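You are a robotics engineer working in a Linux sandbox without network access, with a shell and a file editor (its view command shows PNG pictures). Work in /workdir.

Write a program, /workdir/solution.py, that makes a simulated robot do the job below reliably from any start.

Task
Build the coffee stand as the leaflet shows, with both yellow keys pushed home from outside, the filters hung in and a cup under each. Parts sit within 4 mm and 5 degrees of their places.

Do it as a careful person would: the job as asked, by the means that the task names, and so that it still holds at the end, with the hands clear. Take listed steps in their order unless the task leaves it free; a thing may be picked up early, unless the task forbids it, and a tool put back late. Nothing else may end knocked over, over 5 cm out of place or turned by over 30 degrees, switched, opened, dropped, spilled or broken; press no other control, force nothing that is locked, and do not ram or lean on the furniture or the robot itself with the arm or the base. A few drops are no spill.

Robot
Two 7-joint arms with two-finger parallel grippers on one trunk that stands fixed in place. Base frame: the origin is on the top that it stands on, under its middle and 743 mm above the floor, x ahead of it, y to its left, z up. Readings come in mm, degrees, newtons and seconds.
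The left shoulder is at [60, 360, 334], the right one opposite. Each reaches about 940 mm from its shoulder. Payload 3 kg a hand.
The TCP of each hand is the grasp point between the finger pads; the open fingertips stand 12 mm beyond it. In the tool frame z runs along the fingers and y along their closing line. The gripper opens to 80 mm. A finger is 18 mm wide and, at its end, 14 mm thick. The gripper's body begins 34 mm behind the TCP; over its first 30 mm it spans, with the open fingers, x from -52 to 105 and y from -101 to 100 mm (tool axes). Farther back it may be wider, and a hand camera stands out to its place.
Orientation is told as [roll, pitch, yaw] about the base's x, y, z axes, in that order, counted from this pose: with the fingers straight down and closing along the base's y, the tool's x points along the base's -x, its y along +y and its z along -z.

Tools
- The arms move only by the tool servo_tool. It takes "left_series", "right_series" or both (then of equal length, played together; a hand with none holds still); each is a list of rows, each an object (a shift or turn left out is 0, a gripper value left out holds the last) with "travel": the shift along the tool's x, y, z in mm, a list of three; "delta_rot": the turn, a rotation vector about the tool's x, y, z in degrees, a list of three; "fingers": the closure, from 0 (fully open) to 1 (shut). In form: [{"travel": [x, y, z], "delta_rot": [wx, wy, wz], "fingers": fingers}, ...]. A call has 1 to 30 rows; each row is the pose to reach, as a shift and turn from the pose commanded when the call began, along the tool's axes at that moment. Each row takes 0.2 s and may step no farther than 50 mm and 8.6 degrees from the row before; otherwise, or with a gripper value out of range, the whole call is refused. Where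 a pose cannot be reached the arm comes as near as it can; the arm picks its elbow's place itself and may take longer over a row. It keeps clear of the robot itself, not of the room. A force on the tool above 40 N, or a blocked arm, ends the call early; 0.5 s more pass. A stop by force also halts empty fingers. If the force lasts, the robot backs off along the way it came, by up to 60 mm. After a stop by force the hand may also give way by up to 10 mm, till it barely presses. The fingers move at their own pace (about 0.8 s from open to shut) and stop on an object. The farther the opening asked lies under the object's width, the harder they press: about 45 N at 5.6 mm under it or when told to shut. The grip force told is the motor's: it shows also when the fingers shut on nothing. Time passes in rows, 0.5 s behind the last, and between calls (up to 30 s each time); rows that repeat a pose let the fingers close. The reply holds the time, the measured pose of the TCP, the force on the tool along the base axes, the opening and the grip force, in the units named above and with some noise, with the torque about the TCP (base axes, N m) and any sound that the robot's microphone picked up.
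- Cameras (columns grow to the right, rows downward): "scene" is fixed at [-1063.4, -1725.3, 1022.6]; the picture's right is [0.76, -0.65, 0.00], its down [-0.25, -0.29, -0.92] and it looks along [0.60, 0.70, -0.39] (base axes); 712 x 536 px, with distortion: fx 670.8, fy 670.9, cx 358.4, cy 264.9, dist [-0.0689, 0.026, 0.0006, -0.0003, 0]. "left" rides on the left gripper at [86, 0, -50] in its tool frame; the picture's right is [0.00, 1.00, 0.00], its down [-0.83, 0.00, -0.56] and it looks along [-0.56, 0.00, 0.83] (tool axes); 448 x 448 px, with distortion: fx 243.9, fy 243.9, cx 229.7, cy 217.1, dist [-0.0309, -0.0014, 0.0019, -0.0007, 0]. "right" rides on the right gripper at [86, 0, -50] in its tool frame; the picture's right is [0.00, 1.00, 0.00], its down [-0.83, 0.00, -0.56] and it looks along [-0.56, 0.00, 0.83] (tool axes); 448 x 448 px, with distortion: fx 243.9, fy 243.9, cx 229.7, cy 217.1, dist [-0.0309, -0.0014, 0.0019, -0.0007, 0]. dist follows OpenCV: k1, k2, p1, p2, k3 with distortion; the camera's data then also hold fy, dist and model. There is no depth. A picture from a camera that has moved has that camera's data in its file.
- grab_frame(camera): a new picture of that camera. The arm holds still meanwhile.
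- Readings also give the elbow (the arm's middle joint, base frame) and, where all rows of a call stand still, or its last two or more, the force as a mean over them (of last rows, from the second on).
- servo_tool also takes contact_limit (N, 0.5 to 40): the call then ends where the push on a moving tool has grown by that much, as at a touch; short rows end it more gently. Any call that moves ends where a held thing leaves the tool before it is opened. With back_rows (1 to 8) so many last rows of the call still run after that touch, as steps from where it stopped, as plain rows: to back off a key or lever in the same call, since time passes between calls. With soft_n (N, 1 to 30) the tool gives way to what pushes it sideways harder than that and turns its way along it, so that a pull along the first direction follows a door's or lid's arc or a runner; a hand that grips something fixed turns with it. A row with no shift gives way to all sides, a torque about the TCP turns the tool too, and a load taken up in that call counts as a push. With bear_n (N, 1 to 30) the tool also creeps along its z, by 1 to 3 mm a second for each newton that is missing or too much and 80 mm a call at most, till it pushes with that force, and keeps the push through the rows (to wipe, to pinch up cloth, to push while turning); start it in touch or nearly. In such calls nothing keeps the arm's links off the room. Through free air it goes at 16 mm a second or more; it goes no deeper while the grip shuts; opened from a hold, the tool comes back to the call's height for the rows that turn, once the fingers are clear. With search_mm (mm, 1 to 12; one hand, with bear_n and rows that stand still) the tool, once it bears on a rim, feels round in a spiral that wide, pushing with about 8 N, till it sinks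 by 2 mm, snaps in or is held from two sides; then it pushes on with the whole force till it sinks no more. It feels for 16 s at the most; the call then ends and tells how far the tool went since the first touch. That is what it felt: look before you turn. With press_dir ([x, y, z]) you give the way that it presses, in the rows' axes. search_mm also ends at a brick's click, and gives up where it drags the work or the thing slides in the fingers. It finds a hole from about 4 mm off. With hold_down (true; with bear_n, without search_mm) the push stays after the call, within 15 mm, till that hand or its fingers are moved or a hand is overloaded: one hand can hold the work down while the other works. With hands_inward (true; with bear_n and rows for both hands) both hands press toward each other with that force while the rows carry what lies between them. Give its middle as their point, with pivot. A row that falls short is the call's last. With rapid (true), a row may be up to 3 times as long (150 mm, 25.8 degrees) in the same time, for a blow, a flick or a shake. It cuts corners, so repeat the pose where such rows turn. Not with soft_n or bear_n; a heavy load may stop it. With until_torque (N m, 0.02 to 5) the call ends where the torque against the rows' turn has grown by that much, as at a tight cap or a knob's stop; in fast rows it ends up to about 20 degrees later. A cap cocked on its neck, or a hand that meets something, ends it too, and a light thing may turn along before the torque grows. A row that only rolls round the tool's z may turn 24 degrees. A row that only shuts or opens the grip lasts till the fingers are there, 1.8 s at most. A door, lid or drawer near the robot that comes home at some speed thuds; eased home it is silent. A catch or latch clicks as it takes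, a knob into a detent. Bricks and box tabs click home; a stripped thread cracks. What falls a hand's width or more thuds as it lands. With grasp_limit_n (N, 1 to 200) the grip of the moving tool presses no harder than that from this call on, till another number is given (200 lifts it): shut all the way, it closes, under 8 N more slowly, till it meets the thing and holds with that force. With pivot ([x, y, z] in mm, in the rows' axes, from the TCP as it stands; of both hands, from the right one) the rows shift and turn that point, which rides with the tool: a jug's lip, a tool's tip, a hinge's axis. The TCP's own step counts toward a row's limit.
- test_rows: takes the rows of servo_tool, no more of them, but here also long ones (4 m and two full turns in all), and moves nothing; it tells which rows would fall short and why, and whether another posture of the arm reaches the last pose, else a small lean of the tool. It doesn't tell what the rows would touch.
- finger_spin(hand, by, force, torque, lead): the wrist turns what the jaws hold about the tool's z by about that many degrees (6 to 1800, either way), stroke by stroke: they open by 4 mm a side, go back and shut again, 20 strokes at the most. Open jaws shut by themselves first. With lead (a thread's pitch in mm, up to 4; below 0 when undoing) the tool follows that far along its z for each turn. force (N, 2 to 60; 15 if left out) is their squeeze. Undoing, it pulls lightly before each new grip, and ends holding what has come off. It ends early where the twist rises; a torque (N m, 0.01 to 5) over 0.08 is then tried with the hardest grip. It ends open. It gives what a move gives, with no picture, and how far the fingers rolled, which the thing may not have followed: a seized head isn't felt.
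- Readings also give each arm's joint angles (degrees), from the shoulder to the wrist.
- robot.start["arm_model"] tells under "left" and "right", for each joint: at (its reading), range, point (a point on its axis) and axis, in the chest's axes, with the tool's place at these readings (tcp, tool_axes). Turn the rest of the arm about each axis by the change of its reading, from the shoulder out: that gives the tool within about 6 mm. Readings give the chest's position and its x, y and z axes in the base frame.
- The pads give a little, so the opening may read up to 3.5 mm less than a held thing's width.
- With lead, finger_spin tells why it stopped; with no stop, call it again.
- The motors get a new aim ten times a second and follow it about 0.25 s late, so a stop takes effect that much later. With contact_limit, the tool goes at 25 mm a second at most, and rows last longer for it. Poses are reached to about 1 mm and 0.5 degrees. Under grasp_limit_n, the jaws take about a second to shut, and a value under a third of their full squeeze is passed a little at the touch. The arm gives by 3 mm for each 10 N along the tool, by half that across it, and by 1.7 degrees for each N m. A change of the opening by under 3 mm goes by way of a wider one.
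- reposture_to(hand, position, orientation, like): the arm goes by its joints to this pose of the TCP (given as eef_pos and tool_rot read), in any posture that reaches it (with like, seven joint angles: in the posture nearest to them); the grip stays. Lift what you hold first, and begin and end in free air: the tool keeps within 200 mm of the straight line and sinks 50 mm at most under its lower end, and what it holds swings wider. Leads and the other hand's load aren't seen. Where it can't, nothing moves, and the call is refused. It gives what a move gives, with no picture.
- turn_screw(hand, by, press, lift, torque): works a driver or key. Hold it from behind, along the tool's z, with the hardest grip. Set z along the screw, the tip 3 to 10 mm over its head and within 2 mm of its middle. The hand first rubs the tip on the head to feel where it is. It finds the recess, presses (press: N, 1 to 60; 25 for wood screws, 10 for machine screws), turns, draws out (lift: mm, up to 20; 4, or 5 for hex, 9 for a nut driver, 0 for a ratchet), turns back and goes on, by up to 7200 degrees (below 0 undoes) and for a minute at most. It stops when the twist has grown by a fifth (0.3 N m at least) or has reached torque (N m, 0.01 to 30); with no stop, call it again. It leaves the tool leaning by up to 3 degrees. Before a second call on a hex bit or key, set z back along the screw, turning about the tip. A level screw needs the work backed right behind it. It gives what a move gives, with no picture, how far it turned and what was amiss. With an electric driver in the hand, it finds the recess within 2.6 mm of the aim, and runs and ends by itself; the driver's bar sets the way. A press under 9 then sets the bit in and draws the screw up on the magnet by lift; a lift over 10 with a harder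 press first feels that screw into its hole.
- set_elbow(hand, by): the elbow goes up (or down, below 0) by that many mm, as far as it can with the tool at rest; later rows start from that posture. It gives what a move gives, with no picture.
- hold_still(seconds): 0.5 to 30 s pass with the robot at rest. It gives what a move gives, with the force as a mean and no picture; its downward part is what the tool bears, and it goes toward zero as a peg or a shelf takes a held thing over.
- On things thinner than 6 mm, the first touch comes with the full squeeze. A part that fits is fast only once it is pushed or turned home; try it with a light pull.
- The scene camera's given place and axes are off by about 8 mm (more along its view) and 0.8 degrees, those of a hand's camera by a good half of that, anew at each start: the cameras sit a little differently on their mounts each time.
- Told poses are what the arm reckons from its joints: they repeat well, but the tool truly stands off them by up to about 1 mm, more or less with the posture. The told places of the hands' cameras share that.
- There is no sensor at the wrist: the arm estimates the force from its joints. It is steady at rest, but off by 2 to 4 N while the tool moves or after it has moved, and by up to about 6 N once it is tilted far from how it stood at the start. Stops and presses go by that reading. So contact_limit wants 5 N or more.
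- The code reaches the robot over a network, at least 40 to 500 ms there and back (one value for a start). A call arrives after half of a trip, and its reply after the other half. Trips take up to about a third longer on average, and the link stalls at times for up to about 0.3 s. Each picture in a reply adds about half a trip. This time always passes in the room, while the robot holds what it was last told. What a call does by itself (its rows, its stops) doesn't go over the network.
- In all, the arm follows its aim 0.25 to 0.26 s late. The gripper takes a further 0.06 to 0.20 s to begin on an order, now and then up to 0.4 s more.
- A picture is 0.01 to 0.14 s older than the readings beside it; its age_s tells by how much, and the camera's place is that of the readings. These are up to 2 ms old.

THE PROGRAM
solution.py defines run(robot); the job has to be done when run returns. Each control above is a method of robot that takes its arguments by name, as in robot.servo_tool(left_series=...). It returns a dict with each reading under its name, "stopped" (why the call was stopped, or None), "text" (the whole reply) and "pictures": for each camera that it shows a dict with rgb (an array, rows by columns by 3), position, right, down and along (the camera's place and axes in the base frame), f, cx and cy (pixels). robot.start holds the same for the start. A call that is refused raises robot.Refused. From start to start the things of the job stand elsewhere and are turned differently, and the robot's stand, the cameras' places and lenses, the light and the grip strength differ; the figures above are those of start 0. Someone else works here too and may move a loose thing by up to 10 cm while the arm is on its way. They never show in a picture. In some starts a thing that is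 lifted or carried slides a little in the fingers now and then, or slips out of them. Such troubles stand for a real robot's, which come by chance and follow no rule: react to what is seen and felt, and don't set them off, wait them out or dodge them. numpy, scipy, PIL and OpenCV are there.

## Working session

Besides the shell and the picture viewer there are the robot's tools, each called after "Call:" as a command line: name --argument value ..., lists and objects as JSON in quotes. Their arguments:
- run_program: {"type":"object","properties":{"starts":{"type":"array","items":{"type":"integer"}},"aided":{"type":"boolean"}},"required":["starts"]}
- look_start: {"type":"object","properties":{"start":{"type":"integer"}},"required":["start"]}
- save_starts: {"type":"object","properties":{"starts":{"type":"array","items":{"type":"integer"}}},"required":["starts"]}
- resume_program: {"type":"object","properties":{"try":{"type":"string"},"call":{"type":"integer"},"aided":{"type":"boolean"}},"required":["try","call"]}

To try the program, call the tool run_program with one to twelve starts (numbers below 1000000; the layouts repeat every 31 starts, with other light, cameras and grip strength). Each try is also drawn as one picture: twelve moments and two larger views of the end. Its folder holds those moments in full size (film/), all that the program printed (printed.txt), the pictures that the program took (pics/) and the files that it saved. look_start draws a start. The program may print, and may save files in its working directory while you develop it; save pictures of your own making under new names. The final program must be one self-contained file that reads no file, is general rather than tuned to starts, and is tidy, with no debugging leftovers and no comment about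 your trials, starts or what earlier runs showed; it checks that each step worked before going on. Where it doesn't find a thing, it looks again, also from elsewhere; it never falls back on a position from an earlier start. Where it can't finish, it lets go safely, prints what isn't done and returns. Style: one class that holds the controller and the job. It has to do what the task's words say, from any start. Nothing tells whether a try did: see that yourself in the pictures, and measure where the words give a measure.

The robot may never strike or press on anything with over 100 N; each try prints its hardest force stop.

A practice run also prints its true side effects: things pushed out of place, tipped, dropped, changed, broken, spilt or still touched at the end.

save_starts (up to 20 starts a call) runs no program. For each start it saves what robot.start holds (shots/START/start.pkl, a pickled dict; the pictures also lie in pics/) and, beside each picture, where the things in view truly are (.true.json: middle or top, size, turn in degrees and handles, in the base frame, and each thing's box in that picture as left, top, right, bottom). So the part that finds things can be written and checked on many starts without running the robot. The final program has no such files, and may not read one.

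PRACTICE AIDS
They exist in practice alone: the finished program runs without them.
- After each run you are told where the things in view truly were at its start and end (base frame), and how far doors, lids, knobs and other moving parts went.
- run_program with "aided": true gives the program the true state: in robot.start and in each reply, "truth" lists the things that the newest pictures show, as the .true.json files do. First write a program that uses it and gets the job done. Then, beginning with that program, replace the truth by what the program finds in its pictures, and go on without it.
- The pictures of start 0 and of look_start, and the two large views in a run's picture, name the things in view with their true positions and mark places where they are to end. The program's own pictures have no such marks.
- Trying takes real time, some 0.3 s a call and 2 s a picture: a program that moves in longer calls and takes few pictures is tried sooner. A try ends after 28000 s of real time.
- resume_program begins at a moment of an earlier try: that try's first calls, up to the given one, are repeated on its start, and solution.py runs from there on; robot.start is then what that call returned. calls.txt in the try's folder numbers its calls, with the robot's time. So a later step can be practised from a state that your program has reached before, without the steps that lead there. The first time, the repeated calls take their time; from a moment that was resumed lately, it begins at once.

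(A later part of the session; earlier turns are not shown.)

```bash
cd /workdir && cat > t66.py <<'E'
import glob,re,numpy as np,sys,ast,pickle
from types import SimpleNamespace
for d in sorted(glob.glob('runs/02[012]_start*/log.txt')):
    L=open(d).read().splitlines(); mv=None
    for i,l in enumerate(L):
        if 'MOVE filter' in l: mv=l; mi=i
        if 'set filter' in l and mv and ' True [' in mv.split('to')[1][:12]:
            m=re.search(r'truth (\[.*?\]) (\[\(.*?\)\]|\[\]) mine (.*)',L[i+1])
            if not m: continue
            F,B=ast.literal_eval(m.group(1)),ast.literal_eval(m.group(2))
            goal=np.array(re.search(r'True \[(.*?)\]',mv).group(1).split(),float)
            F=[f for f in F if f[0][2]>170]
            if not F or not B: continue
            f=min(F,key=lambda f:np.linalg.norm(np.array(f[0][:2])-goal[:2])); b=B[0]
            u=np.array([np.cos(np.radians(b[1])),np.sin(np.radians(b[1]))]); v=np.array([-u[1],u[0]]); r=np.array(f[0][:2])-b[0][:2]
            if r@v<0: u,v=-u,-v
            yaw=(f[1]-np.degrees(np.arctan2(v[1],v[0]))+180)%360-180
            e=(r@v-32.7, r@u-52*np.sign(r@u))
            s=[x for x in L[mi:i] if 'sits filter' in x]; sk=[re.search(r'sink short \[(.*)\] (.*)',x).groups() for x in L[mi:i] if 'sink short' in x]
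            c=int(re.match(r'\[(\d+)',l).group(1))
            print(d[5:8],d[14:16],c,mv.split()[5][0],'out %.1f side %.1f yaw %.0f'%(*e,yaw),'err %.1f'%np.hypot(*e),'mine',s[-1].split()[-2:] if s else '',l.split()[5],len(sk),sk[-1] if sk else '','***'*int(np.hypot(*e)>3))
E
python3 t66.py
```

```text
020 31 599 l out -2.7 side -1.0 yaw 0 err 2.9 mine ['0.8', '1.4'] True 1 ('0 0', '0.74') 
020 31 718 l out -1.7 side 0.0 yaw 0 err 1.7 mine ['2.0', '2.4'] True 1 ('0 0', '-1.19') 
020 31 826 l out -1.7 side -1.0 yaw -1 err 2.0 mine ['1.4', '1.2'] True 1 ('0 0', '0.06') 
020 34 498 r out -2.6 side 0.5 yaw 1 err 2.6 mine ['1.4', '0.2'] True 1 ('0 0', '-0.32') 
020 34 650 l out 2.2 side -2.6 yaw 2 err 3.4 mine ['4.3', '1.6'] False 1 ('0 0', '3.47') ***
020 34 689 l out -0.8 side -0.5 yaw 1 err 1.0 mine ['1.0', '1.0'] True 1 ('0 0', '1.4') 
020 37 513 l out -2.7 side 1.0 yaw 1 err 2.9 mine ['3.4', '4.2'] False 1 ('0 0', '1.32') 
020 37 592 r out -2.7 side -1.0 yaw 1 err 2.9 mine ['1.0', '1.7'] True 1 ('0 0', '0.19') 
020 41 830 l out -1.9 side 1.5 yaw -1 err 2.4 mine ['1.7', '1.0'] True 1 ('0 0', '0.77') 
020 41 898 l out -4.3 side 1.4 yaw 1 err 4.5 mine ['4.9', '3.5'] False 1 ('0 0', '4.67') ***
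020 41 932 l out 2.6 side -0.9 yaw 1 err 2.7 mine ['3.9', '0.7'] False 1 ('0 0', '2.45') 
020 42 536 r out 2.3 side 0.0 yaw 2 err 2.3 mine ['3.6', '1.1'] False 1 ('0 0', '1.47') 
020 42 624 l out -4.7 side -1.0 yaw 0 err 4.8 mine ['4.2', '2.8'] False 1 ('0 0', '-1.51') ***
020 45 1505 l out -2.4 side -2.3 yaw 1 err 3.4 mine ['0.6', '0.3'] True 1 ('0 0', '-0.31') ***
021 36 530 l out -0.7 side 0.0 yaw 0 err 0.7 mine ['1.7', '2.9'] True 1 ('0 0', '-0.85') 
021 36 697 r out -0.7 side 0.0 yaw 0 err 0.7 mine ['2.1', '3.1'] True 1 ('0 0', '0.17') 
021 45 635 r out -0.3 side 3.7 yaw 1 err 3.7 mine ['5.1', '0.6'] False 1 ('0 0', '2.94') ***
021 45 695 r out 2.0 side 0.2 yaw 0 err 2.0 mine ['3.8', '0.6'] False 1 ('0 0', '2.81') 
021 46 481 l out -0.7 side 0.0 yaw 0 err 0.7 mine ['2.1', '3.5'] True 1 ('0 0', '-0.78') 
021 46 538 r out -2.7 side 0.0 yaw 0 err 2.7 mine ['0.4', '0.9'] True 1 ('0 0', '-0.5') 
021 47 529 l out -4.7 side 1.0 yaw 0 err 4.8 mine ['2.1', '1.9'] True 1 ('0 0', '0.7') ***
021 47 671 l out -1.7 side 1.0 yaw 0 err 2.0 mine ['2.7', '2.6'] True 1 ('0 0', '-0.59') 
021 50 437 l out -1.0 side -0.9 yaw 0 err 1.4 mine ['2.2', '2.5'] True 1 ('0 0', '0.53') 
021 50 581 r out -3.2 side 0.6 yaw 0 err 3.2 mine ['1.1', '1.7'] True 1 ('0 0', '-0.03') ***
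021 53 732 r out 2.2 side -2.7 yaw 2 err 3.5 mine ['4.2', '0.3'] False 4 ('-1.1  1.9', '-0.1') ***
021 53 768 l out -0.9 side -0.9 yaw 0 err 1.3 mine ['0.8', '1.2'] True 1 ('0 0', '-0.5') 
021 53 898 l out -3.3 side 0.2 yaw 0 err 3.3 mine ['2.1', '1.5'] True 1 ('0 0', '0.19') ***
021 55 573 l out -0.8 side 0.5 yaw 0 err 1.0 mine ['10.2', '14.7'] False 1 ('0 0', '0.13') 
021 55 665 l out -1.6 side 0.6 yaw 0 err 1.7 mine ['6.5', '10.0'] False 1 ('0 0', '0.85') 
021 57 580 r out -1.7 side 0.0 yaw 0 err 1.7 mine ['0.7', '0.5'] True 1 ('0 0', '-0.52') 
021 57 639 l out -1.7 side -1.0 yaw 0 err 2.0 mine ['0.4', '1.2'] True 1 ('0 0', '0.25') 
021 58 458 l out -0.7 side 0.0 yaw 1 err 0.7 mine ['2.5', '3.5'] True 1 ('0 0', '-1.38') 
021 58 556 l out -2.7 side 0.0 yaw 0 err 2.7 mine ['2.2', '2.6'] True 1 ('0 0', '-0.73') 
021 60 503 l out -2.7 side -1.0 yaw 0 err 2.9 mine ['1.6', '1.1'] True 1 ('0 0', '-1.47') 
021 60 649 l out -1.7 side 0.0 yaw 0 err 1.7 mine ['2.3', '2.2'] True 1 ('0 0', '-0.67') 
021 61 431 r out -1.7 side 0.0 yaw 0 err 1.7 mine ['3.3', '3.3'] True 1 ('0 0', '-1.1') 
021 61 486 l out -0.7 side 0.0 yaw 0 err 0.7 mine ['1.3', '1.8'] True 1 ('0 0', '-0.38') 
022 62 515 l out 2.3 side -2.0 yaw 1 err 3.0 mine ['3.8', '6.2'] False 1 ('0 0', '2.9') ***
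022 62 616 l out 0.3 side -4.0 yaw 11 err 4.0 mine  False 0  ***
022 62 677 l out 0.3 side -4.0 yaw 11 err 4.0 mine  False 0  ***
022 62 739 l out -3.7 side 1.0 yaw 0 err 3.8 mine ['4.3', '3.1'] False 1 ('0 0', '2.34') ***
022 62 772 l out -1.7 side 1.0 yaw 0 err 2.0 mine ['2.8', '3.3'] True 1 ('0 0', '-1.19') 
022 62 873 r out -1.7 side 1.0 yaw 0 err 2.0 mine ['3.7', '3.8'] False 1 ('0 0', '0.65') 
022 63 529 r out -2.7 side -5.0 yaw 9 err 5.7 mine ['7.0', '6.2'] False 1 ('0 0', '-0.27') ***
022 63 564 l out -0.7 side 1.0 yaw 1 err 1.2 mine ['2.0', '3.5'] True 1 ('0 0', '-1.13') 
022 63 622 l out -1.7 side -1.0 yaw 0 err 2.0 mine ['0.7', '0.7'] True 1 ('0 0', '-0.42') 
022 64 566 l out -2.7 side 0.0 yaw 0 err 2.7 mine ['1.5', '2.2'] True 1 ('0 0', '-0.25') 
022 64 627 l out -1.7 side -2.0 yaw 0 err 2.6 mine ['1.7', '0.9'] True 1 ('0 0', '-0.53') 
022 65 680 l out -3.6 side -0.5 yaw 1 err 3.6 mine ['5.8', '3.3'] False 1 ('0 0', '3.24') ***
022 65 744 l out -1.8 side -0.5 yaw 0 err 1.9 mine ['2.0', '2.9'] True 1 ('0 0', '-0.08') 
022 65 837 l out -3.6 side 0.5 yaw 0 err 3.6 mine ['2.8', '0.3'] True 1 ('0 0', '2.18') ***
022 65 885 l out 2.4 side -0.6 yaw 1 err 2.5 mine ['0.5', '3.7'] False 1 ('0 0', '-0.9') 
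022 66 665 l out -1.8 side 0.5 yaw 0 err 1.9 mine ['1.7', '1.9'] True 1 ('0 0', '-0.78') 
022 66 728 r out -1.8 side 0.5 yaw 0 err 1.9 mine  False 0  
022 66 817 r out -2.8 side 0.5 yaw 1 err 2.8 mine  False 1 ('0 0', '95.78') 
022 66 883 l out -3.6 side 0.5 yaw 0 err 3.6 mine ['1.8', '0.9'] True 1 ('0 0', '-0.8') ***
022 67 916 r out -2.7 side 2.0 yaw 0 err 3.4 mine ['1.6', '0.8'] True 1 ('0 0', '-0.92') ***
022 67 1011 r out -0.7 side 1.0 yaw 0 err 1.2 mine ['1.4', '0.3'] True 1 ('0 0', '-0.8') 
022 68 480 r out 1.3 side 0.0 yaw 2 err 1.3 mine ['3.7', '0.7'] False 1 ('0 0', '1.15') 
022 68 547 l out -1.7 side 0.0 yaw 1 err 1.7 mine ['1.0', '0.7'] True 1 ('0 0', '0.17') 
022 69 442 r out 1.3 side -1.0 yaw 3 err 1.6 mine ['4.2', '1.2'] False 1 ('0 0', '2.02') 
022 69 497 r out 1.3 side 2.0 yaw -1 err 2.4 mine ['1.1', '3.7'] False 1 ('0 0', '-1.16') 
022 69 579 l out -1.7 side -1.0 yaw 0 err 2.0 mine ['0.4', '0.3'] True 1 ('0 0', '0.05') 
022 70 409 r out -2.3 side 1.2 yaw 4 err 2.6 mine ['2.3', '1.9'] True 2 ('2.2 0. ', '0.4') 
022 70 517 l out -0.5 side -6.3 yaw 4 err 6.3 mine ['10.6', '6.6'] False 11 ('-3.4 -2. ', '6.98') ***
022 70 633 r out -1.3 side 0.0 yaw 0 err 1.3 mine ['0.5', '0.5'] True 1 ('0 0', '-0.46') 
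022 70 683 r out -1.0 side 0.7 yaw 0 err 1.2 mine ['0.7', '0.4'] True 1 ('0 0', '0.31') 
022 72 589 r out -2.0 side -0.5 yaw -1 err 2.0 mine ['2.7', '3.8'] False 1 ('0 0', '-0.18') 
022 72 665 l out -2.0 side -0.5 yaw -1 err 2.0 mine  False 0  
022 72 730 l out -2.0 side -0.5 yaw -1 err 2.0 mine  False 0  
022 72 788 l out 2.7 side -4.4 yaw 11 err 5.1 mine  False 0  ***
022 72 855 l out 2.7 side -4.4 yaw 11 err 5.1 mine  False 0  ***
022 72 917 l out -2.3 side -1.2 yaw 0 err 2.7 mine ['3.7', '3.6'] False 1 ('0 0', '-0.78') 
022 72 1023 r out 1.9 side -1.3 yaw 0 err 2.3 mine ['2.2', '0.6'] True 1 ('0 0', '-1.72') 
022 73 653 r out -0.7 side 11.0 yaw -16 err 11.0 mine ['12.1', '17.0'] False 1 ('0 0', '7.39') ***
022 73 688 l out -3.7 side -2.0 yaw -1 err 4.2 mine ['5.8', '3.8'] False 1 ('0 0', '0.66') ***
022 73 721 l out -1.7 side 1.0 yaw 1 err 2.0 mine ['3.0', '3.5'] True 1 ('0 0', '-0.6') 
022 73 806 l out -1.7 side 1.0 yaw 0 err 2.0 mine ['1.9', '2.6'] True 1 ('0 0', '-0.75') 
022 80 563 r out -2.8 side 2.3 yaw -1 err 3.6 mine ['1.0', '0.9'] True 1 ('0 0', '-1.01') ***
022 80 653 l out -2.2 side -0.8 yaw 0 err 2.3 mine ['2.4', '2.6'] True 1 ('0 0', '3.61') 
022 80 756 r out -1.2 side -0.1 yaw 0 err 1.2 mine ['2.1', '2.5'] True 1 ('0 0', '-1.25') 
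```

```bash
cd /workdir && cat > t67.py <<'E'
import glob,re,numpy as np,ast
R=[]
for d in sorted(glob.glob('runs/02[012]_start*/log.txt')):
    L=open(d).read().splitlines()
    for i,l in enumerate(L[:-2]):
        if 'sits filter True' in l and 'set filter' not in L[i+2]:
            m=re.search(r'truth (\[.*?\]) (\[\(.*?\)\]|\[\]) mine (.*)',L[i+1])
            if not m: continue
            F,B,M=[ast.literal_eval(m.group(k)) for k in (1,2,3)]
            F=[f for f in F if f[0][2]>170]
            if not F or not B: continue
            b=B[0]; out=[]
            for f in F:
                u=np.array([np.cos(np.radians(b[1])),np.sin(np.radians(b[1]))]); v=np.array([-u[1],u[0]]); r=np.array(f[0][:2])-b[0][:2]
                if r@v<0: u,v=-u,-v
                yaw=(f[1]-np.degrees(np.arctan2(v[1],v[0]))+180)%360-180
                out.append((round(float(np.hypot(r@v-31.7, r@u-52*np.sign(r@u))),1),round(yaw)))
            R.append((d[5:8],d[14:16],l.split()[0][1:],l.split()[-2],l.split()[-1],out))
import itertools
for k,g in itertools.groupby(R,lambda r:r[:3]):
    g=list(g); print(*k,'mine',sorted((float(x[3]),float(x[4])) for x in g),'true',sorted(g[0][5]))
E
python3 t67.py; cat v/dry_c.txt | wc -l
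```

```text
020 31 753 mine [(2.0, 1.0), (4.3, 1.4)] true [(0.7, 0), (3.7, 0)]
020 31 761 mine [(3.7, 1.1)] true [(0.7, 0), (3.7, 0)]
020 31 792 mine [(2.6, 0.9), (4.7, 1.0)] true [(0.7, 0), (3.7, 0)]
020 31 799 mine [(4.9, 1.9)] true [(0.7, 0), (3.7, 0)]
020 31 838 mine [(2.0, 0.9), (3.4, 1.8)] true [(0.7, 0), (1.2, -1)]
020 34 662 mine [(4.0, 2.4)] true [(1.7, 1), (4.1, 2)]
020 34 704 mine [(1.1, 1.4), (1.3, 1.2)] true [(0.6, 1), (1.7, 1)]
020 37 526 mine [(2.4, 0.8)] true [(2.0, 1)]
020 37 624 mine [(2.7, 1.1), (3.0, 1.1)] true [(2.0, 1), (2.0, 1)]
020 41 868 mine [(1.9, 1.5)] true [(1.7, -1), (10.8, -21)]
020 41 908 mine [(4.1, 1.3)] true [(1.7, -1), (3.6, 1)]
020 41 942 mine [(3.0, 1.3)] true [(1.0, -1), (3.7, 1)]
020 41 977 mine [(1.8, 1.2), (2.7, 1.5)] true [(1.0, -1), (3.7, 1)]
020 42 545 mine [(2.9, 2.1)] true [(3.3, 2)]
020 42 634 mine [(4.2, 1.3)] true [(2.7, -3), (3.8, 0)]
020 42 667 mine [(3.5, 3.5), (3.7, 1.2)] true [(2.7, -3), (3.8, 0)]
020 42 675 mine [(3.6, 1.0), (3.7, 3.2)] true [(2.7, -3), (3.8, 0)]
020 42 684 mine [(3.1, 3.0)] true [(2.7, -3), (3.8, 0)]
020 42 693 mine [(3.1, 3.2), (3.6, 1.1)] true [(2.7, -3), (3.8, 0)]
020 42 701 mine [(3.4, 1.1)] true [(2.7, -3), (3.8, 0)]
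020 42 710 mine [(3.3, 3.2), (3.6, 1.2)] true [(2.7, -3), (3.8, 0)]
020 42 718 mine [(3.6, 1.3)] true [(2.7, -3), (3.8, 0)]
021 36 733 mine [(1.7, 0.9), (1.9, 1.0)] true [(0.3, 0), (0.3, 0)]
021 45 643 mine [(3.2, 1.7)] true [(3.8, 1)]
021 45 714 mine [(2.0, 1.2)] true [(3.0, 0), (3.8, 1)]
021 45 731 mine [(1.9, 1.3), (3.4, 1.8)] true [(3.0, 0), (3.8, 1)]
021 46 578 mine [(0.7, 1.1), (1.6, 1.0)] true [(0.3, 0), (1.7, 0)]
021 47 639 mine [(5.6, 7.3)] true [(3.1, 0), (11.0, 18)]
021 47 709 mine [(2.1, 0.9), (3.5, 1.0)] true [(1.2, 0), (3.1, 0)]
021 50 623 mine [(1.0, 0.8), (1.6, 0.9)] true [(0.9, 0), (2.3, 0)]
021 53 741 mine [(3.6, 2.0)] true [(4.2, 2)]
021 53 947 mine [(1.2, 1.1), (2.2, 0.9)] true [(0.9, 0), (2.3, 0)]
021 55 586 mine [(2.1, 2.2)] true [(0.6, 0)]
021 55 674 mine [(2.0, 1.1)] true [(0.6, 0), (0.8, 0)]
021 55 716 mine [(1.2, 1.0), (1.6, 1.1)] true [(0.6, 0), (0.8, 0)]
021 57 654 mine [(0.4, 1.0), (1.0, 1.1)] true [(0.7, 0), (1.2, 0)]
021 58 598 mine [(2.7, 1.4), (3.1, 0.7)] true [(1.7, 0), (4.3, -12)]
021 60 686 mine [(1.7, 1.0), (2.6, 1.4)] true [(0.7, 0), (2.0, 0)]
021 60 719 mine [(1.6, 1.0), (2.3, 0.8)] true [(1.2, 0), (1.7, 0)]
021 61 498 mine [(1.0, 0.8), (1.9, 0.9)] true [(0.3, 0), (0.7, 0)]
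022 62 524 mine [(3.5, 1.4)] true [(3.9, 1)]
022 62 748 mine [(4.2, 1.2)] true [(2.9, 0), (4.2, 11)]
022 62 839 mine [(1.7, 0.9), (4.1, 11.1)] true [(1.2, 0), (4.2, 11)]
022 62 846 mine [(4.0, 11.0)] true [(1.2, 0), (4.2, 11)]
022 62 885 mine [(1.7, 1.0)] true [(1.2, 0), (1.2, 0)]
022 62 898 mine [(1.9, 0.8), (1.9, 0.9)] true [(1.2, 0), (1.2, 0)]
022 63 538 mine [(5.2, 8.7)] true [(5.3, 9)]
022 63 663 mine [(1.4, 1.6), (1.7, 1.3)] true [(1.0, 1), (1.2, 0)]
022 64 698 mine [(1.7, 0.9), (3.5, 1.4)] true [(1.7, 0), (2.1, 0)]
022 65 689 mine [(3.5, 1.0)] true [(2.7, 1)]
022 65 803 mine [(2.0, 1.2), (4.4, 1.6)] true [(1.0, 0), (2.7, 1)]
022 65 810 mine [(4.1, 1.0)] true [(1.0, 0), (2.7, 1)]
022 65 851 mine [(2.0, 1.2), (4.1, 1.2)] true [(1.0, 0), (2.6, 0)]
022 65 858 mine [(4.2, 0.8)] true [(1.0, 0), (2.6, 0)]
022 65 895 mine [(2.1, 1.1)] true [(0.6, 0), (3.4, 1)]
022 65 908 mine [(1.6, 1.0), (2.3, 1.2)] true [(0.6, 0), (3.4, 1)]
022 66 924 mine [(2.5, 0.8), (3.2, 1.6)] true [(1.9, 1), (2.7, 0)]
022 67 1074 mine [(1.6, 1.1), (2.4, 1.0)] true [(0.3, 0), (2.0, 1)]
022 68 489 mine [(2.0, 2.2)] true [(2.3, 2)]
022 68 611 mine [(1.3, 1.2), (2.5, 2.2)] true [(0.7, 1), (2.3, 2)]
022 69 451 mine [(2.8, 2.7)] true [(2.5, 3)]
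022 69 507 mine [(3.2, 1.3)] true [(3.0, -1), (4.6, 7)]
022 69 545 mine [(2.6, 1.7), (5.1, 6.9)] true [(3.0, -1), (5.5, 7)]
022 69 552 mine [(5.3, 6.8)] true [(3.0, -1), (5.5, 7)]
022 69 593 mine [(1.2, 1.0), (3.9, 1.3)] true [(1.2, 0), (3.0, -1)]
022 69 601 mine [(3.1, 1.4)] true [(1.2, 0), (3.0, -1)]
022 69 614 mine [(1.1, 1.1), (3.1, 1.3)] true [(1.2, 0), (3.0, -1)]
022 70 525 mine [(5.1, 3.6)] true [(2.7, 2), (6.3, 4)]
022 70 585 mine [(4.8, 2.9), (4.9, 3.9)] true [(2.7, 2), (5.4, 4)]
022 70 597 mine [(2.8, 2.3), (5.9, 3.7)] true [(2.7, 2), (5.4, 4)]
022 70 607 mine [(5.7, 3.5)] true [(2.7, 2), (5.4, 4)]
022 70 648 mine [(1.6, 1.2), (4.9, 2.9)] true [(0.3, 0), (2.7, 2)]
022 70 660 mine [(3.6, 2.5)] true [(0.3, 0), (2.7, 2)]
022 70 697 mine [(1.4, 0.9), (1.6, 1.2)] true [(0.3, 0), (0.7, 0)]
022 72 599 mine [(1.0, 0.6)] true [(1.1, -1)]
022 72 928 mine [(2.1, 1.3)] true [(1.8, 0), (5.7, 11)]
022 72 992 mine [(2.0, 1.3), (4.9, 11.1)] true [(2.7, 0), (5.7, 12)]
022 72 1001 mine [(5.3, 10.9)] true [(2.7, 0), (5.7, 12)]
022 72 1040 mine [(1.4, 1.9), (1.9, 1.3)] true [(2.7, 0), (3.2, 0)]
022 73 662 mine [(11.6, 15.8)] true [(11.0, -16)]
022 73 697 mine [(4.4, 1.4)] true [(3.4, -1)]
022 73 878 mine [(2.8, 1.4), (3.2, 2.3)] true [(1.2, 0), (2.1, 1)]
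022 80 721 mine [(1.2, 0.8), (3.8, 1.4)] true [(1.4, 0), (2.9, -1)]
022 80 732 mine [(4.7, 2.3)] true [(1.4, 0), (2.9, -1)]
022 80 771 mine [(1.3, 0.8), (1.3, 1.1)] true [(0.2, 0), (1.4, 0)]
0
```

```bash
cd /workdir; cat /tmp/bash_jobs.1000/dfbdff029ec4/rc 2>/dev/null; tail -40 v/dry_c.txt; grep -c . v/dry_c.txt; grep -n '!!\|Traceback' v/dry_c.txt | head -20
```

```text
0
```

```bash
cd /workdir; cat src/80_look.py
```

```text
    # ---------------------------------------------------------------------- looking around

    def survey(self):
        """Views of the whole table, taken from above all that may stand on it."""
        known, views = self.things, []
        self.things = known + ([] if self.all('leaflet') else [part('clutter', np.eye(4))])
        try:
            for hand, eye, pitch, yaw in SURVEY:
                tool = pose(eye) @ turn('yz', pitch, yaw) @ DOWN @ pose(-MOUNT[:3, 3])
                with contextlib.suppress(Setback):
                    self.go(hand, self.postures(hand, [tool])[0][0, 0], 80)
                    views.append(self.look(hand))
        finally:
            self.things = known
        return views

    def inspect(self, point, distance=300):
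        """Yields views of a point from sides that are open, each from another direction."""
        eyes = [pose(point) @ turn('zyz', roll, slant, around) @ DOWN @ shift(z=-distance)
                for slant, step in ((8, 120), (25, 45), (42, 45)) for around in range(0, 360, step)
                for roll in range(0, 360, 60)]
        tools = np.array([eye @ inverse(MOUNT) for eye in eyes])
        tools = tools[(tools[:, 2, 2] < -0.7) & (self.hand_room(tools, 80, self.things) > 14)]
        options = []
        for hand in HANDS if len(tools) else ():
            postures, costs = (each[:, 0] for each in self.postures(hand, tools))
            fine = (costs < np.inf) & (self.arm_room(hand, postures, self.things, PARKED) > 15)
            for tool, posture, cost in zip(tools[fine], postures[fine], costs[fine]):
                eye = (tool @ MOUNT)[:3, 3]
                hidden = distance_to(self.things, np.linspace(point, eye, 30)[6:], 15).min() < 12
                options.append(Record(hand=hand, posture=posture, way=unit(eye - point), cost=cost + 4 * hidden))
        for _ in range(min(len(options), 9)):
            options.sort(key=lambda o: -o.cost - 0.5 * np.abs(o.posture - self.joints(o.hand)).max())
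            best = options.pop()
            try:
                self.go(best.hand, best.posture, 80)
            except Setback:
                continue
            yield self.look(best.hand)
            for option in options:
                option.cost += 4 * ramp(option.way @ best.way, 0.8, 0.98)

    def glance(self, hand, offset):
        """A view from a little to the side of where the hand is, if there is room for that."""
        here, things = self.tool(hand), self.besides(self.held[hand])
        tools = np.array([here @ pose(np.multiply(offset, side)) for side in SIDES])
        postures, reached = self.solve(hand, tools, np.tile(self.joints(hand), (2, 1)), pull=0, rounds=12)
        rooms = reached * np.minimum(self.hand_room(tools, self.opening(hand), things),
                                     self.arm_room(hand, postures, things))
        if rooms.max() < 10:
            return []
        self.slide(hand, tools[np.argmax(rooms)])
        view = self.look(hand)
        self.slide(hand, here)
        return [view]

    def handle_turn(self, thing, views):
        """By how many degrees the views clearly show a cup's or a filter's handle to be turned farther."""
        if thing.kind == 'cup':
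            ratings = self.handle_ratings(thing, views)
            return 2 * np.argmax(ratings) * (ratings.max() > max(ratings[0] + 3, 5))
        yaws = np.array(sorted(range(-50, 51), key=abs))
        poses = [thing.pose @ turn('z', yaw) for yaw in yaws]
        ratings = self.colour_rating('green', poses, *colour_probes('filter'), views)
        return yaws[np.argmax(ratings)] * (ratings.max() > max(ratings[0] + 0.1, 0.3))

    def confirm(self, thing, views, freedom=None, spread=8, gain=0.04):
        """Refits a thing to the views; tells whether they show it near where it was thought to be."""
        freedom, before = LOOKS[thing.kind].freedom if freedom is None else freedom, thing.pose
        self.fit([thing], views, freedom, (2, 2, 2))
        best, thing.pose = copy.copy(thing), before
        self.refit(thing, views, freedom, spread)
        if thing.match > best.match + gain:
            best = copy.copy(thing)
        thing.pose = best.pose
        if thing.kind in ('cup', 'filter') and not self.holder(thing) and (yaw := self.handle_turn(thing, views)):
            thing.pose = thing.pose @ turn('z', yaw)
            self.fit([thing], views, freedom, (2, 2))
            if thing.kind == 'cup' or thing.match > best.match:
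                best = copy.copy(thing)
        self.note('confirm', thing.kind, round(float(best.match), 2), int(best.seen), np.round(gap(before, best.pose), 1))  #DEV
        shown = best.match >= LOOKS[thing.kind].least and points_of(best)[:, 2].min() > -6
        thing.pose, thing.match, thing.seen = best.pose if shown else before, best.match, best.seen
        return shown

    def stand_seen(self, views, kinds=('base', 'board')):
        """The stand's pose as the views show it, which evens out the arm's own error; None if it has moved."""
        frame = [t for t in self.things if t.kind in kinds and (t.seat or t.kind == 'base')]
        known, stand = [thing.pose for thing in frame], self.stand()
        self.fit(frame, views, FIRM, joined=True)
        change = frame[0].pose @ inverse(known[0])
        for thing, placed in zip(frame, known):
            thing.pose = placed
        seen = sum(thing.seen for thing in frame)
        self.note('stand', [(t.kind[:2], round(float(t.match), 2), int(t.seen)) for t in frame], (change @ stand - stand)[:2, 3], round(gap(change, np.eye(4))[1], 1))  #DEV
        if seen > 120 and sum(thing.match * (thing.seen + 15) for thing in frame) < 0.3 * seen:
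            self.all('base')[0].sure = False
            return None
        self.all('base')[0].sure &= bool(gap(change @ stand, stand)[0] < 2.5)
        return change @ stand if seen > 30 else stand

    def sits(self, thing, views):
        """Whether the views show a part in its seat; roughly will do where it is brought home by feel."""
        stand = self.stand_seen(views)
        seat = thing.pose = (self.stand() if stand is None else stand) @ thing.seat.place
        loose_key = thing.kind == 'key' and not thing.pinches
        shown = self.confirm(thing, views, FLAT if thing.kind == 'cup' else FREE, 12 if loose_key else 4)
        distance = np.linalg.norm(self.middle(thing) - self.middle(part(thing.kind, seat)))
        angle = gap(thing.pose, seat)[1]
        self.note('sits', thing.kind, shown, round(distance, 1), round(angle, 1))  #DEV
        by_feel = loose_key or thing.kind in ('upright', 'board') or thing.rough or not thing.seat.final
        fine = shown and distance < (16 if loose_key else 7 if by_feel else 3.5) and angle < (10 if by_feel else 3.7)
        if fine or not shown:
            thing.pose = self.stand() @ thing.seat.place
        return fine

    def stays(self, thing, views):
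        """Whether the views clearly show a thing about where it was thought to be."""
        if thing.seat:
            return self.sits(thing, views) and thing.seen > 50
        return self.confirm(thing, views, spread=14) and plain(thing) and self.credible(thing, views)

    def recognise(self, thing, views, area):
        """Whether the views show a thing where it was, or else anywhere in an area; it is put there."""
        if self.stays(thing, views):
            return True
        seat, self.things = thing.seat, self.besides(thing)
        found = [thing] if seat and plain(thing) else self.detect(thing.kind, views, 1, area, fallen=True)
        self.things.append(thing)
        for again in found:
            thing.pose, thing.match = again.pose, again.match
            if seat and differ(thing.pose, self.stand() @ seat.place, 3.5, 3.7):
                thing.seat = None
        return bool(found) or bool(seat and self.has_colour(thing, views))

    def seek(self, thing):
        """Finds a thing that may have moved, from more and more sides; if not, it is forgotten. Returns the views."""
        place, before, seat, views = self.middle(thing), thing.pose, thing.seat, []
        thing.sure, thing.pinches, shown = True, 0, False
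        for distance, reach in ((300, 190), (430, 400)):
            views += itertools.islice(self.inspect(place, distance), 3)
            thing.pose = before
            if shown := self.recognise(thing, views, area_around(place, reach)):
                break
        if shown and np.linalg.norm(self.middle(thing) - place) > 150:
            views += itertools.islice(self.inspect(self.middle(thing)), 2)
            shown = self.recognise(thing, views, area_around(self.middle(thing), 120))
        self.note('seek', thing.kind, shown, self.middle(thing), thing.pose[2, :3], round(float(thing.match), 2), bool(thing.seat))  #DEV
        if thing.kind in ('base', 'rack'):      # they look the same from both sides
            thing.pose = thing.pose @ turn('z', 180 * (gap(thing.pose, before)[1] > 90))
        if seat and not (shown and thing.seat) and thing.kind in ('upright', 'board'):
            self.distrust(STEPS[STEPS.index(thing.kind) + 1:])
        if not shown:
            self.things = self.besides(thing)
        elif thing.kind == 'base':
            self.sited &= gap(thing.pose, before)[0] < 25
            for inside in (t for t in self.things if t.seat):
                inside.pose = self.stand() @ inside.seat.place
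        return views

    def distrust(self, kinds):
        """Notes that the stand's parts of these kinds have to be looked at again."""
        for thing in self.found():
            thing.sure &= not (thing.kind in kinds and (thing.seat or thing.kind == 'base'))

    def make_sure(self):
        """Looks for all the things that may have moved: the base, the loose ones, then the stand from below."""
        views = []
        for thing in sorted(self.found(),
                            key=lambda t: (t.kind != 'base', STEPS.index(t.kind) if t.seat else 0, t.match)):
            if not thing.sure:
                thing.sure = True
                if thing.kind == 'base' or not (views and self.stays(thing, views)):
                    views = self.seek(thing)

    def take_stock(self):
        """Looks over the whole table for the things that aren't known yet, and then into its nooks."""
        views = self.survey()
        if not self.table_tint:
            self.calibrate(views)
        for fallen in (False, True):
            for kind in filter(self.missing, LOOKS):
                self.things += self.detect(kind, views, self.missing(kind), fallen=fallen)
            nooks = self.chart_table(views)
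        self.things += [part('beyond', leaflet.pose) for leaflet in self.all('leaflet') if not self.all('beyond')]
        self.chart_brink()
        self.note('stock', [(t.kind, self.middle(t).round(), round(float(t.match), 2)) for t in self.found()], nooks)  #DEV
        for kind in filter(self.missing, LOOKS):
            hints = self.spots(LOOKS[kind].colour, views, TABLE) if kind in ('key', 'filter') else []
            hints = [hint for hint in hints if self.off_top(hint[None])[0] < 120
                     and distance_to(self.all(kind) + self.all('leaflet'), hint[None], 20)[0] > 5]
            for place in hints[:2] + nooks:
                if self.missing(kind):
                    self.note('look around', kind, place)  #DEV
                    near = list(itertools.islice(self.inspect(place), 3))
                    self.things += self.detect(kind, near, self.missing(kind), area_around(place, 190), True)
```

```bash
cd /workdir; ls -la v/dry_c* ; cat /tmp/bash_jobs.1000/dfbdff029ec4/stdout | tail; cat /tmp/bash_jobs.1000/dfbdff029ec4/stderr | tail; ps aux | grep -i python | head; cat pr.sh; cat dry.py | head -80
```

```text
-rw-r--r-- 1 agent agent 0 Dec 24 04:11 v/dry_c.txt
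agent    15346  0.0  0.0   4320  2800 ?        S    04:23   0:00 grep -i python
# bash pr.sh script n1 n2 ... : two processes
export OMP_NUM_THREADS=1 OPENBLAS_NUM_THREADS=1; s=$1; shift; a=(); b=(); i=0; for x in "$@"; do if (( i++ % 2 )); then b+=($x); else a+=($x); fi; done
(python3 $s ${a[@]} > v/o1.txt 2>&1 & sleep 2; python3 $s ${b[@]} > v/o2.txt 2>&1; wait); cat v/o1.txt v/o2.txt | sort -n -s
from dev import *
import plan2d,warnings,os
warnings.simplefilter('ignore')
class Dry(CoffeeStand):
    def setq(s,h,q):
        T=s.forward(h,q)[0][0]; s.state=dict(s.state); s.state[h+'_joint angles']=np.degrees(q); s.state[h+'_eef_pos']=T[:3,3]
        s.state[h+'_tool_rot']=Rotation.from_matrix((T@DOWN)[:3,:3]).as_euler('xyz',degrees=True)
    def dump(s,tag,*x):
        pickle.dump(({k:v for k,v in vars(s).items() if k not in('robot','ims')},x),open(f'v/st_{s.no}_{tag}.pkl','wb'))
    def travel(s,h,q):
        if np.abs(s.joints(h)-q).max()<0.03: return
        q0=s.joints(h); t0=time.time()
        for k,lim in enumerate(s.limits(h) if hasattr(s,'limits') else [(25,80),(25,180)]*bool(s.held[h])+[(25,750),(14,750),(7,750)]):
            if w:=s.route(h,q0,q,s.opening(h),*lim): break
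        if s.held[h] and w:
            P=np.vstack([s.path_room(h,a,b,20)[1] for a,b in zip([q0]+w,w)]); d=s.inland(P)
            s.stat.append((s.held[h].kind,k,d[0],d[-1],d.min(),P[:,2].max(),np.linalg.norm(np.diff(P,axis=0),axis=1).sum(),time.time()-t0))
        if w is None: s.o.append('!!NOROUTE%d'%s.n); s.dump('route%d'%s.n,h,q)
        s.setq(h,q)
    def review(s): return True
    def make_sure(s): pass
    def set_fingers(s,h,o,**k): s.state=dict(s.state); s.state[h+'_opening']=o
    def sl(s,h,T): s.setq(h,s.solve(h,T[None],s.joints(h)[None],pull=0,rounds=15)[0][0])
    def perform(s,m):
        h=m.hand; t=m.thing
        s.dump('m%d'%s.n,t,m.goal and m.goal.pose)
        if len(sys.argv)==2: s.ims.append(plan2d.draw(s.things,'%d %s'%(s.n,t.kind),.36))
        if m.goal is None:
            s.go(h,m.taking(),m.grasp.opening); t.pinches+=1; s.o.append('p'+h[0]); return
        s.go(h,m.taking(),m.grasp.opening); T=t.pose@m.grasp.pose; s.sl(h,T); s.held[h]=t; t.in_hand=inverse(m.grasp.pose); s.set_fingers(h,m.grasp.width)
        if t.kind=='rack': s.o.append('skim' if s.may_skim(m) else 'FLY')
        s.sl(h,moved(T,m.way[-1]))
        if t.kind=='base': s.site=None
        else: s.go(h,m.setting)
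        s.held[h]=None; s.set_fingers(h,m.grasp.opening)
        if t.kind=='rack' and s.rack_home is None: s.rack_home=t.pose
        a=T; b=m.goal.pose@m.grasp.pose
        s.o.append('%s%s%s%.0f/%.0f'%(t.kind[0].upper() if m.goal.final else t.kind[:2], '^' if m.goal.place is not None and not m.goal.final else ':',h[0],np.degrees(np.arccos(min(1,-a[2,2]))),np.degrees(np.arccos(min(1,-b[2,2])))))
        t.pose=m.goal.after; t.seat=m.goal if m.goal.place is not None else None; t.shifts+=t.seat is None
        s.sl(h,b@shift(z=-HOVER)); s.n+=1
def restore(f):
    d,x=pickle.load(open(f,'rb')); job=Dry.__new__(Dry); vars(job).update(d); return job,x
def dry(n):
    job,V,T=mk(n); job.__class__=Dry; job.o=[]; job.ims=[]; job.n=0; job.no=n; t0=time.time()
    job.things,job.mount,job.table_tint,job.top=pickle.load(open(f'sv/full{n}.pkl','rb')); job.things=[part(t.kind,t.pose) for t in job.things]
    job.all('beyond')[0].pose=job.all('leaflet')[0].pose; job.chart_brink(); job.stat=[]
    for h in HANDS: job.setq(h,PARKED)
    ims=[plan2d.draw(job.things,str(n),.45)]; fails=0
    while job.n<30:
        try:
            if not job.advance(): break
        except Setback as e:
            job.o.append('!!'+str(e).replace('no way to put a ','').replace(' in its place','')[:12]); job.dump('stuck'); fails+=1
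            if fails>1: break
    if not all(k.pinches==2 for k in job.all('key')): job.o.append('!!pinch')
    r=job.all('rack')[0]
    if job.rack_home is not None and gap(r.pose,job.rack_home)[0]>40: job.o.append('!!RACK')
    ims.append(plan2d.draw(job.things,str(n),.45))
    if job.ims: mont(job.ims[:16],'v/m.png',4)
    cv2.imwrite(f'v/dry{n}.png',np.hstack(ims))
    pickle.dump(job.stat,open(f'v/stat{os.environ.get("TAG","")}_{n}.pkl','wb'))
    print(n,'%ds'%(time.time()-t0),job.n,job.stand()[:2,3].round(),*job.o,flush=True)
if __name__=='__main__':
    for a in sys.argv[1:]: dry(int(a))
```

```bash
cd /workdir; cat src/90_job.py
```

```text
    # ----------------------------------------------------------------------------- the job

    def base_move(self):
        """The next move toward having the base at its site, with room around it; None once that is so."""
        base = self.all('base')[0]
        if not self.sited:
            self.site, self.sited = self.choose_site(), True
        blockers = [] if self.site is None else self.swept(base, self.site)
        later = (t for t in self.found() if t.kind in STEPS[2:] and not t.seat and not t.shifts)
        for thing in itertools.chain(blockers, filter(self.hemmed_in, later)):
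            if move := self.next_move(thing):
                return move
        if self.site is None:
            return None
        others = self.besides(base)
        way = [(self.site - base.pose)[:3, 3]]
        pickups = self.pickups(base, GRASPS['base'](UP), others, list(filter(self.loose, others)), way)
        for pickup in [] if blockers else (p for p in pickups if p.taking() is not None):
            if not pickup.blockers:
                return Record(**vars(pickup), goal=spot(self.site, []))
            if move := self.next_move(pickup.blockers[0], (), [base]):
                return move
        raise Setback('the base cannot be brought within reach')

    def part_move(self, kind):
        """The next move toward having the parts of a kind in their places; None once they are."""
        todo = [t for t in self.all(kind) if not (t.seat and t.seat.final)]
        seats = self.built(STEPS[:1] + (kind,))
        strays = [t for t in self.found() if todo and self.loose(t) and points_of(t)[:, 2].max() > 28
                  and distance_to(seats, points_of(t), 3).min() < 2]
        for thing in (t for t in strays if t.kind != kind):
            if move := self.next_move(thing):
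                return move
        first = [t for t in todo if t.seat or t in strays]
        moves = [self.next_move(t, self.free_seats(t)) for t in first or todo]
        if todo and not any(moves):
            for thing in todo:      # one that is nearly in its place stays there, and the work goes on
                near = [seat for seat in self.free_seats(thing) if not differ(thing.pose, seat.pose, 7, 10)]
                thing.seat, thing.rough, thing.sure = next(iter(near), thing.seat), bool(near), bool(near)
            raise Setback(f'no way to put a {kind} in its place')
        return min(filter(None, moves), key=lambda move: move.cost * (-1 if kind == 'upright' else 1), default=None)

    def pinch_move(self, times=1):
        """The way to squeeze home a key that is in its tenon; None once both were squeezed so many times."""
        for key in (key for key in self.all('key') if key.pinches < times):
            pickups = self.pickups(key, pinches(), self.besides(key), [], [UP])
            if pickup := next((p for p in pickups if p.taking() is not None), None):
                return Record(**vars(pickup), goal=None)
        return None

    def rack_astray(self):
        return self.rack_home is not None and any(differ(t.pose, self.rack_home, 42, 22) for t in self.all('rack'))

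    def rack_move(self):
        """The next move toward having the rack back at its place; None once it is."""
        if not self.rack_astray():
            return None
        if move := self.next_move(self.all('rack')[0], self.homes()):
            return move
        raise Setback('no way to put the rack back')

    def step_move(self, kind):
        """The next move of one of the leaflet's steps; None once that step is done."""
        while self.missing(kind) and self.searches < 4:
            self.take_stock()
            self.searches = self.searches + 1 if self.missing(kind) else 0
        if self.missing(kind):
            raise Setback(f'a {kind} is nowhere to be seen')
        if kind == 'base':
            return None if any(thing.seat for thing in self.things) else self.base_move()
        return self.part_move(kind) or (self.pinch_move() if kind == 'key' else None)

    def advance(self):
        """Does the next thing that is to be done; tells whether there was one."""
        if not self.found():
            self.take_stock()
        self.make_sure()
        if move := next(filter(None, map(self.step_move, STEPS)), None) or self.rack_move() or self.pinch_move(2):
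            self.perform(move)
        return bool(move) or not self.review()

    def review(self):
        """Looks over the finished stand; tells whether all its parts are seen in their seats."""
        views = list(itertools.islice(self.inspect(carry(self.stand(), (0, 0, 170)), 330), 4))
        self.reviews += 1
        for thing in (t for t in self.things if t.seat):
            thing.sure = self.sits(thing, views) or thing.seen < 40 or thing.kind not in ('key', 'filter')
            thing.pose = self.stand() @ thing.seat.place
        return all(thing.sure for thing in self.things) or self.reviews > 2

    def undone(self):
        """What is left of the job, in words."""
        done = [t.kind for t in self.found()
                if t.seat and t.seat.final and not t.rough and (t.pinches or t.kind != 'key')]
        left = [f'{short} x {kind}' for kind in STEPS[1:] if (short := LOOKS[kind].count - done.count(kind)) > 0]
        return left + ['the rack is not back in its place'] * self.rack_astray()

    def empty_hands(self):
        for hand in HANDS:
            if self.held[hand]:
                self.put_away(hand)

    def persist(self, step, patience):
        """Repeats a step till it tells that nothing is left to do, or too much has gone wrong."""
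        for _ in range(5 * patience):
            self.checkpoint()  #DEV
            try:
                self.empty_hands()
                if not step():
                    return
            except Exception as setback:
                self.note('SETBACK', setback if type(setback) is Setback else __import__('traceback').format_exc())  #DEV
                patience -= 1
                if not patience:
                    return print('Giving up:', setback)

    def tidy(self):
        """Does the next thing toward leaving the place in order; tells whether there was one."""
        self.make_sure()
        if move := self.rack_move():
            self.perform(move)
        return bool(move)

    def withdraw(self):
        for hand in HANDS:
            self.travel(hand, PARKED)

    def build(self):
        """Does the job, or as much of it as can be done, and leaves both hands empty and clear."""
        self.persist(self.advance, 25)
        self.persist(self.tidy, 4)
        self.persist(self.withdraw, 3)
        print('Not done: ' + ', '.join(self.undone()) if self.undone() else 'The coffee stand is built.')


def run(robot):
    CoffeeStand(robot).build()
```

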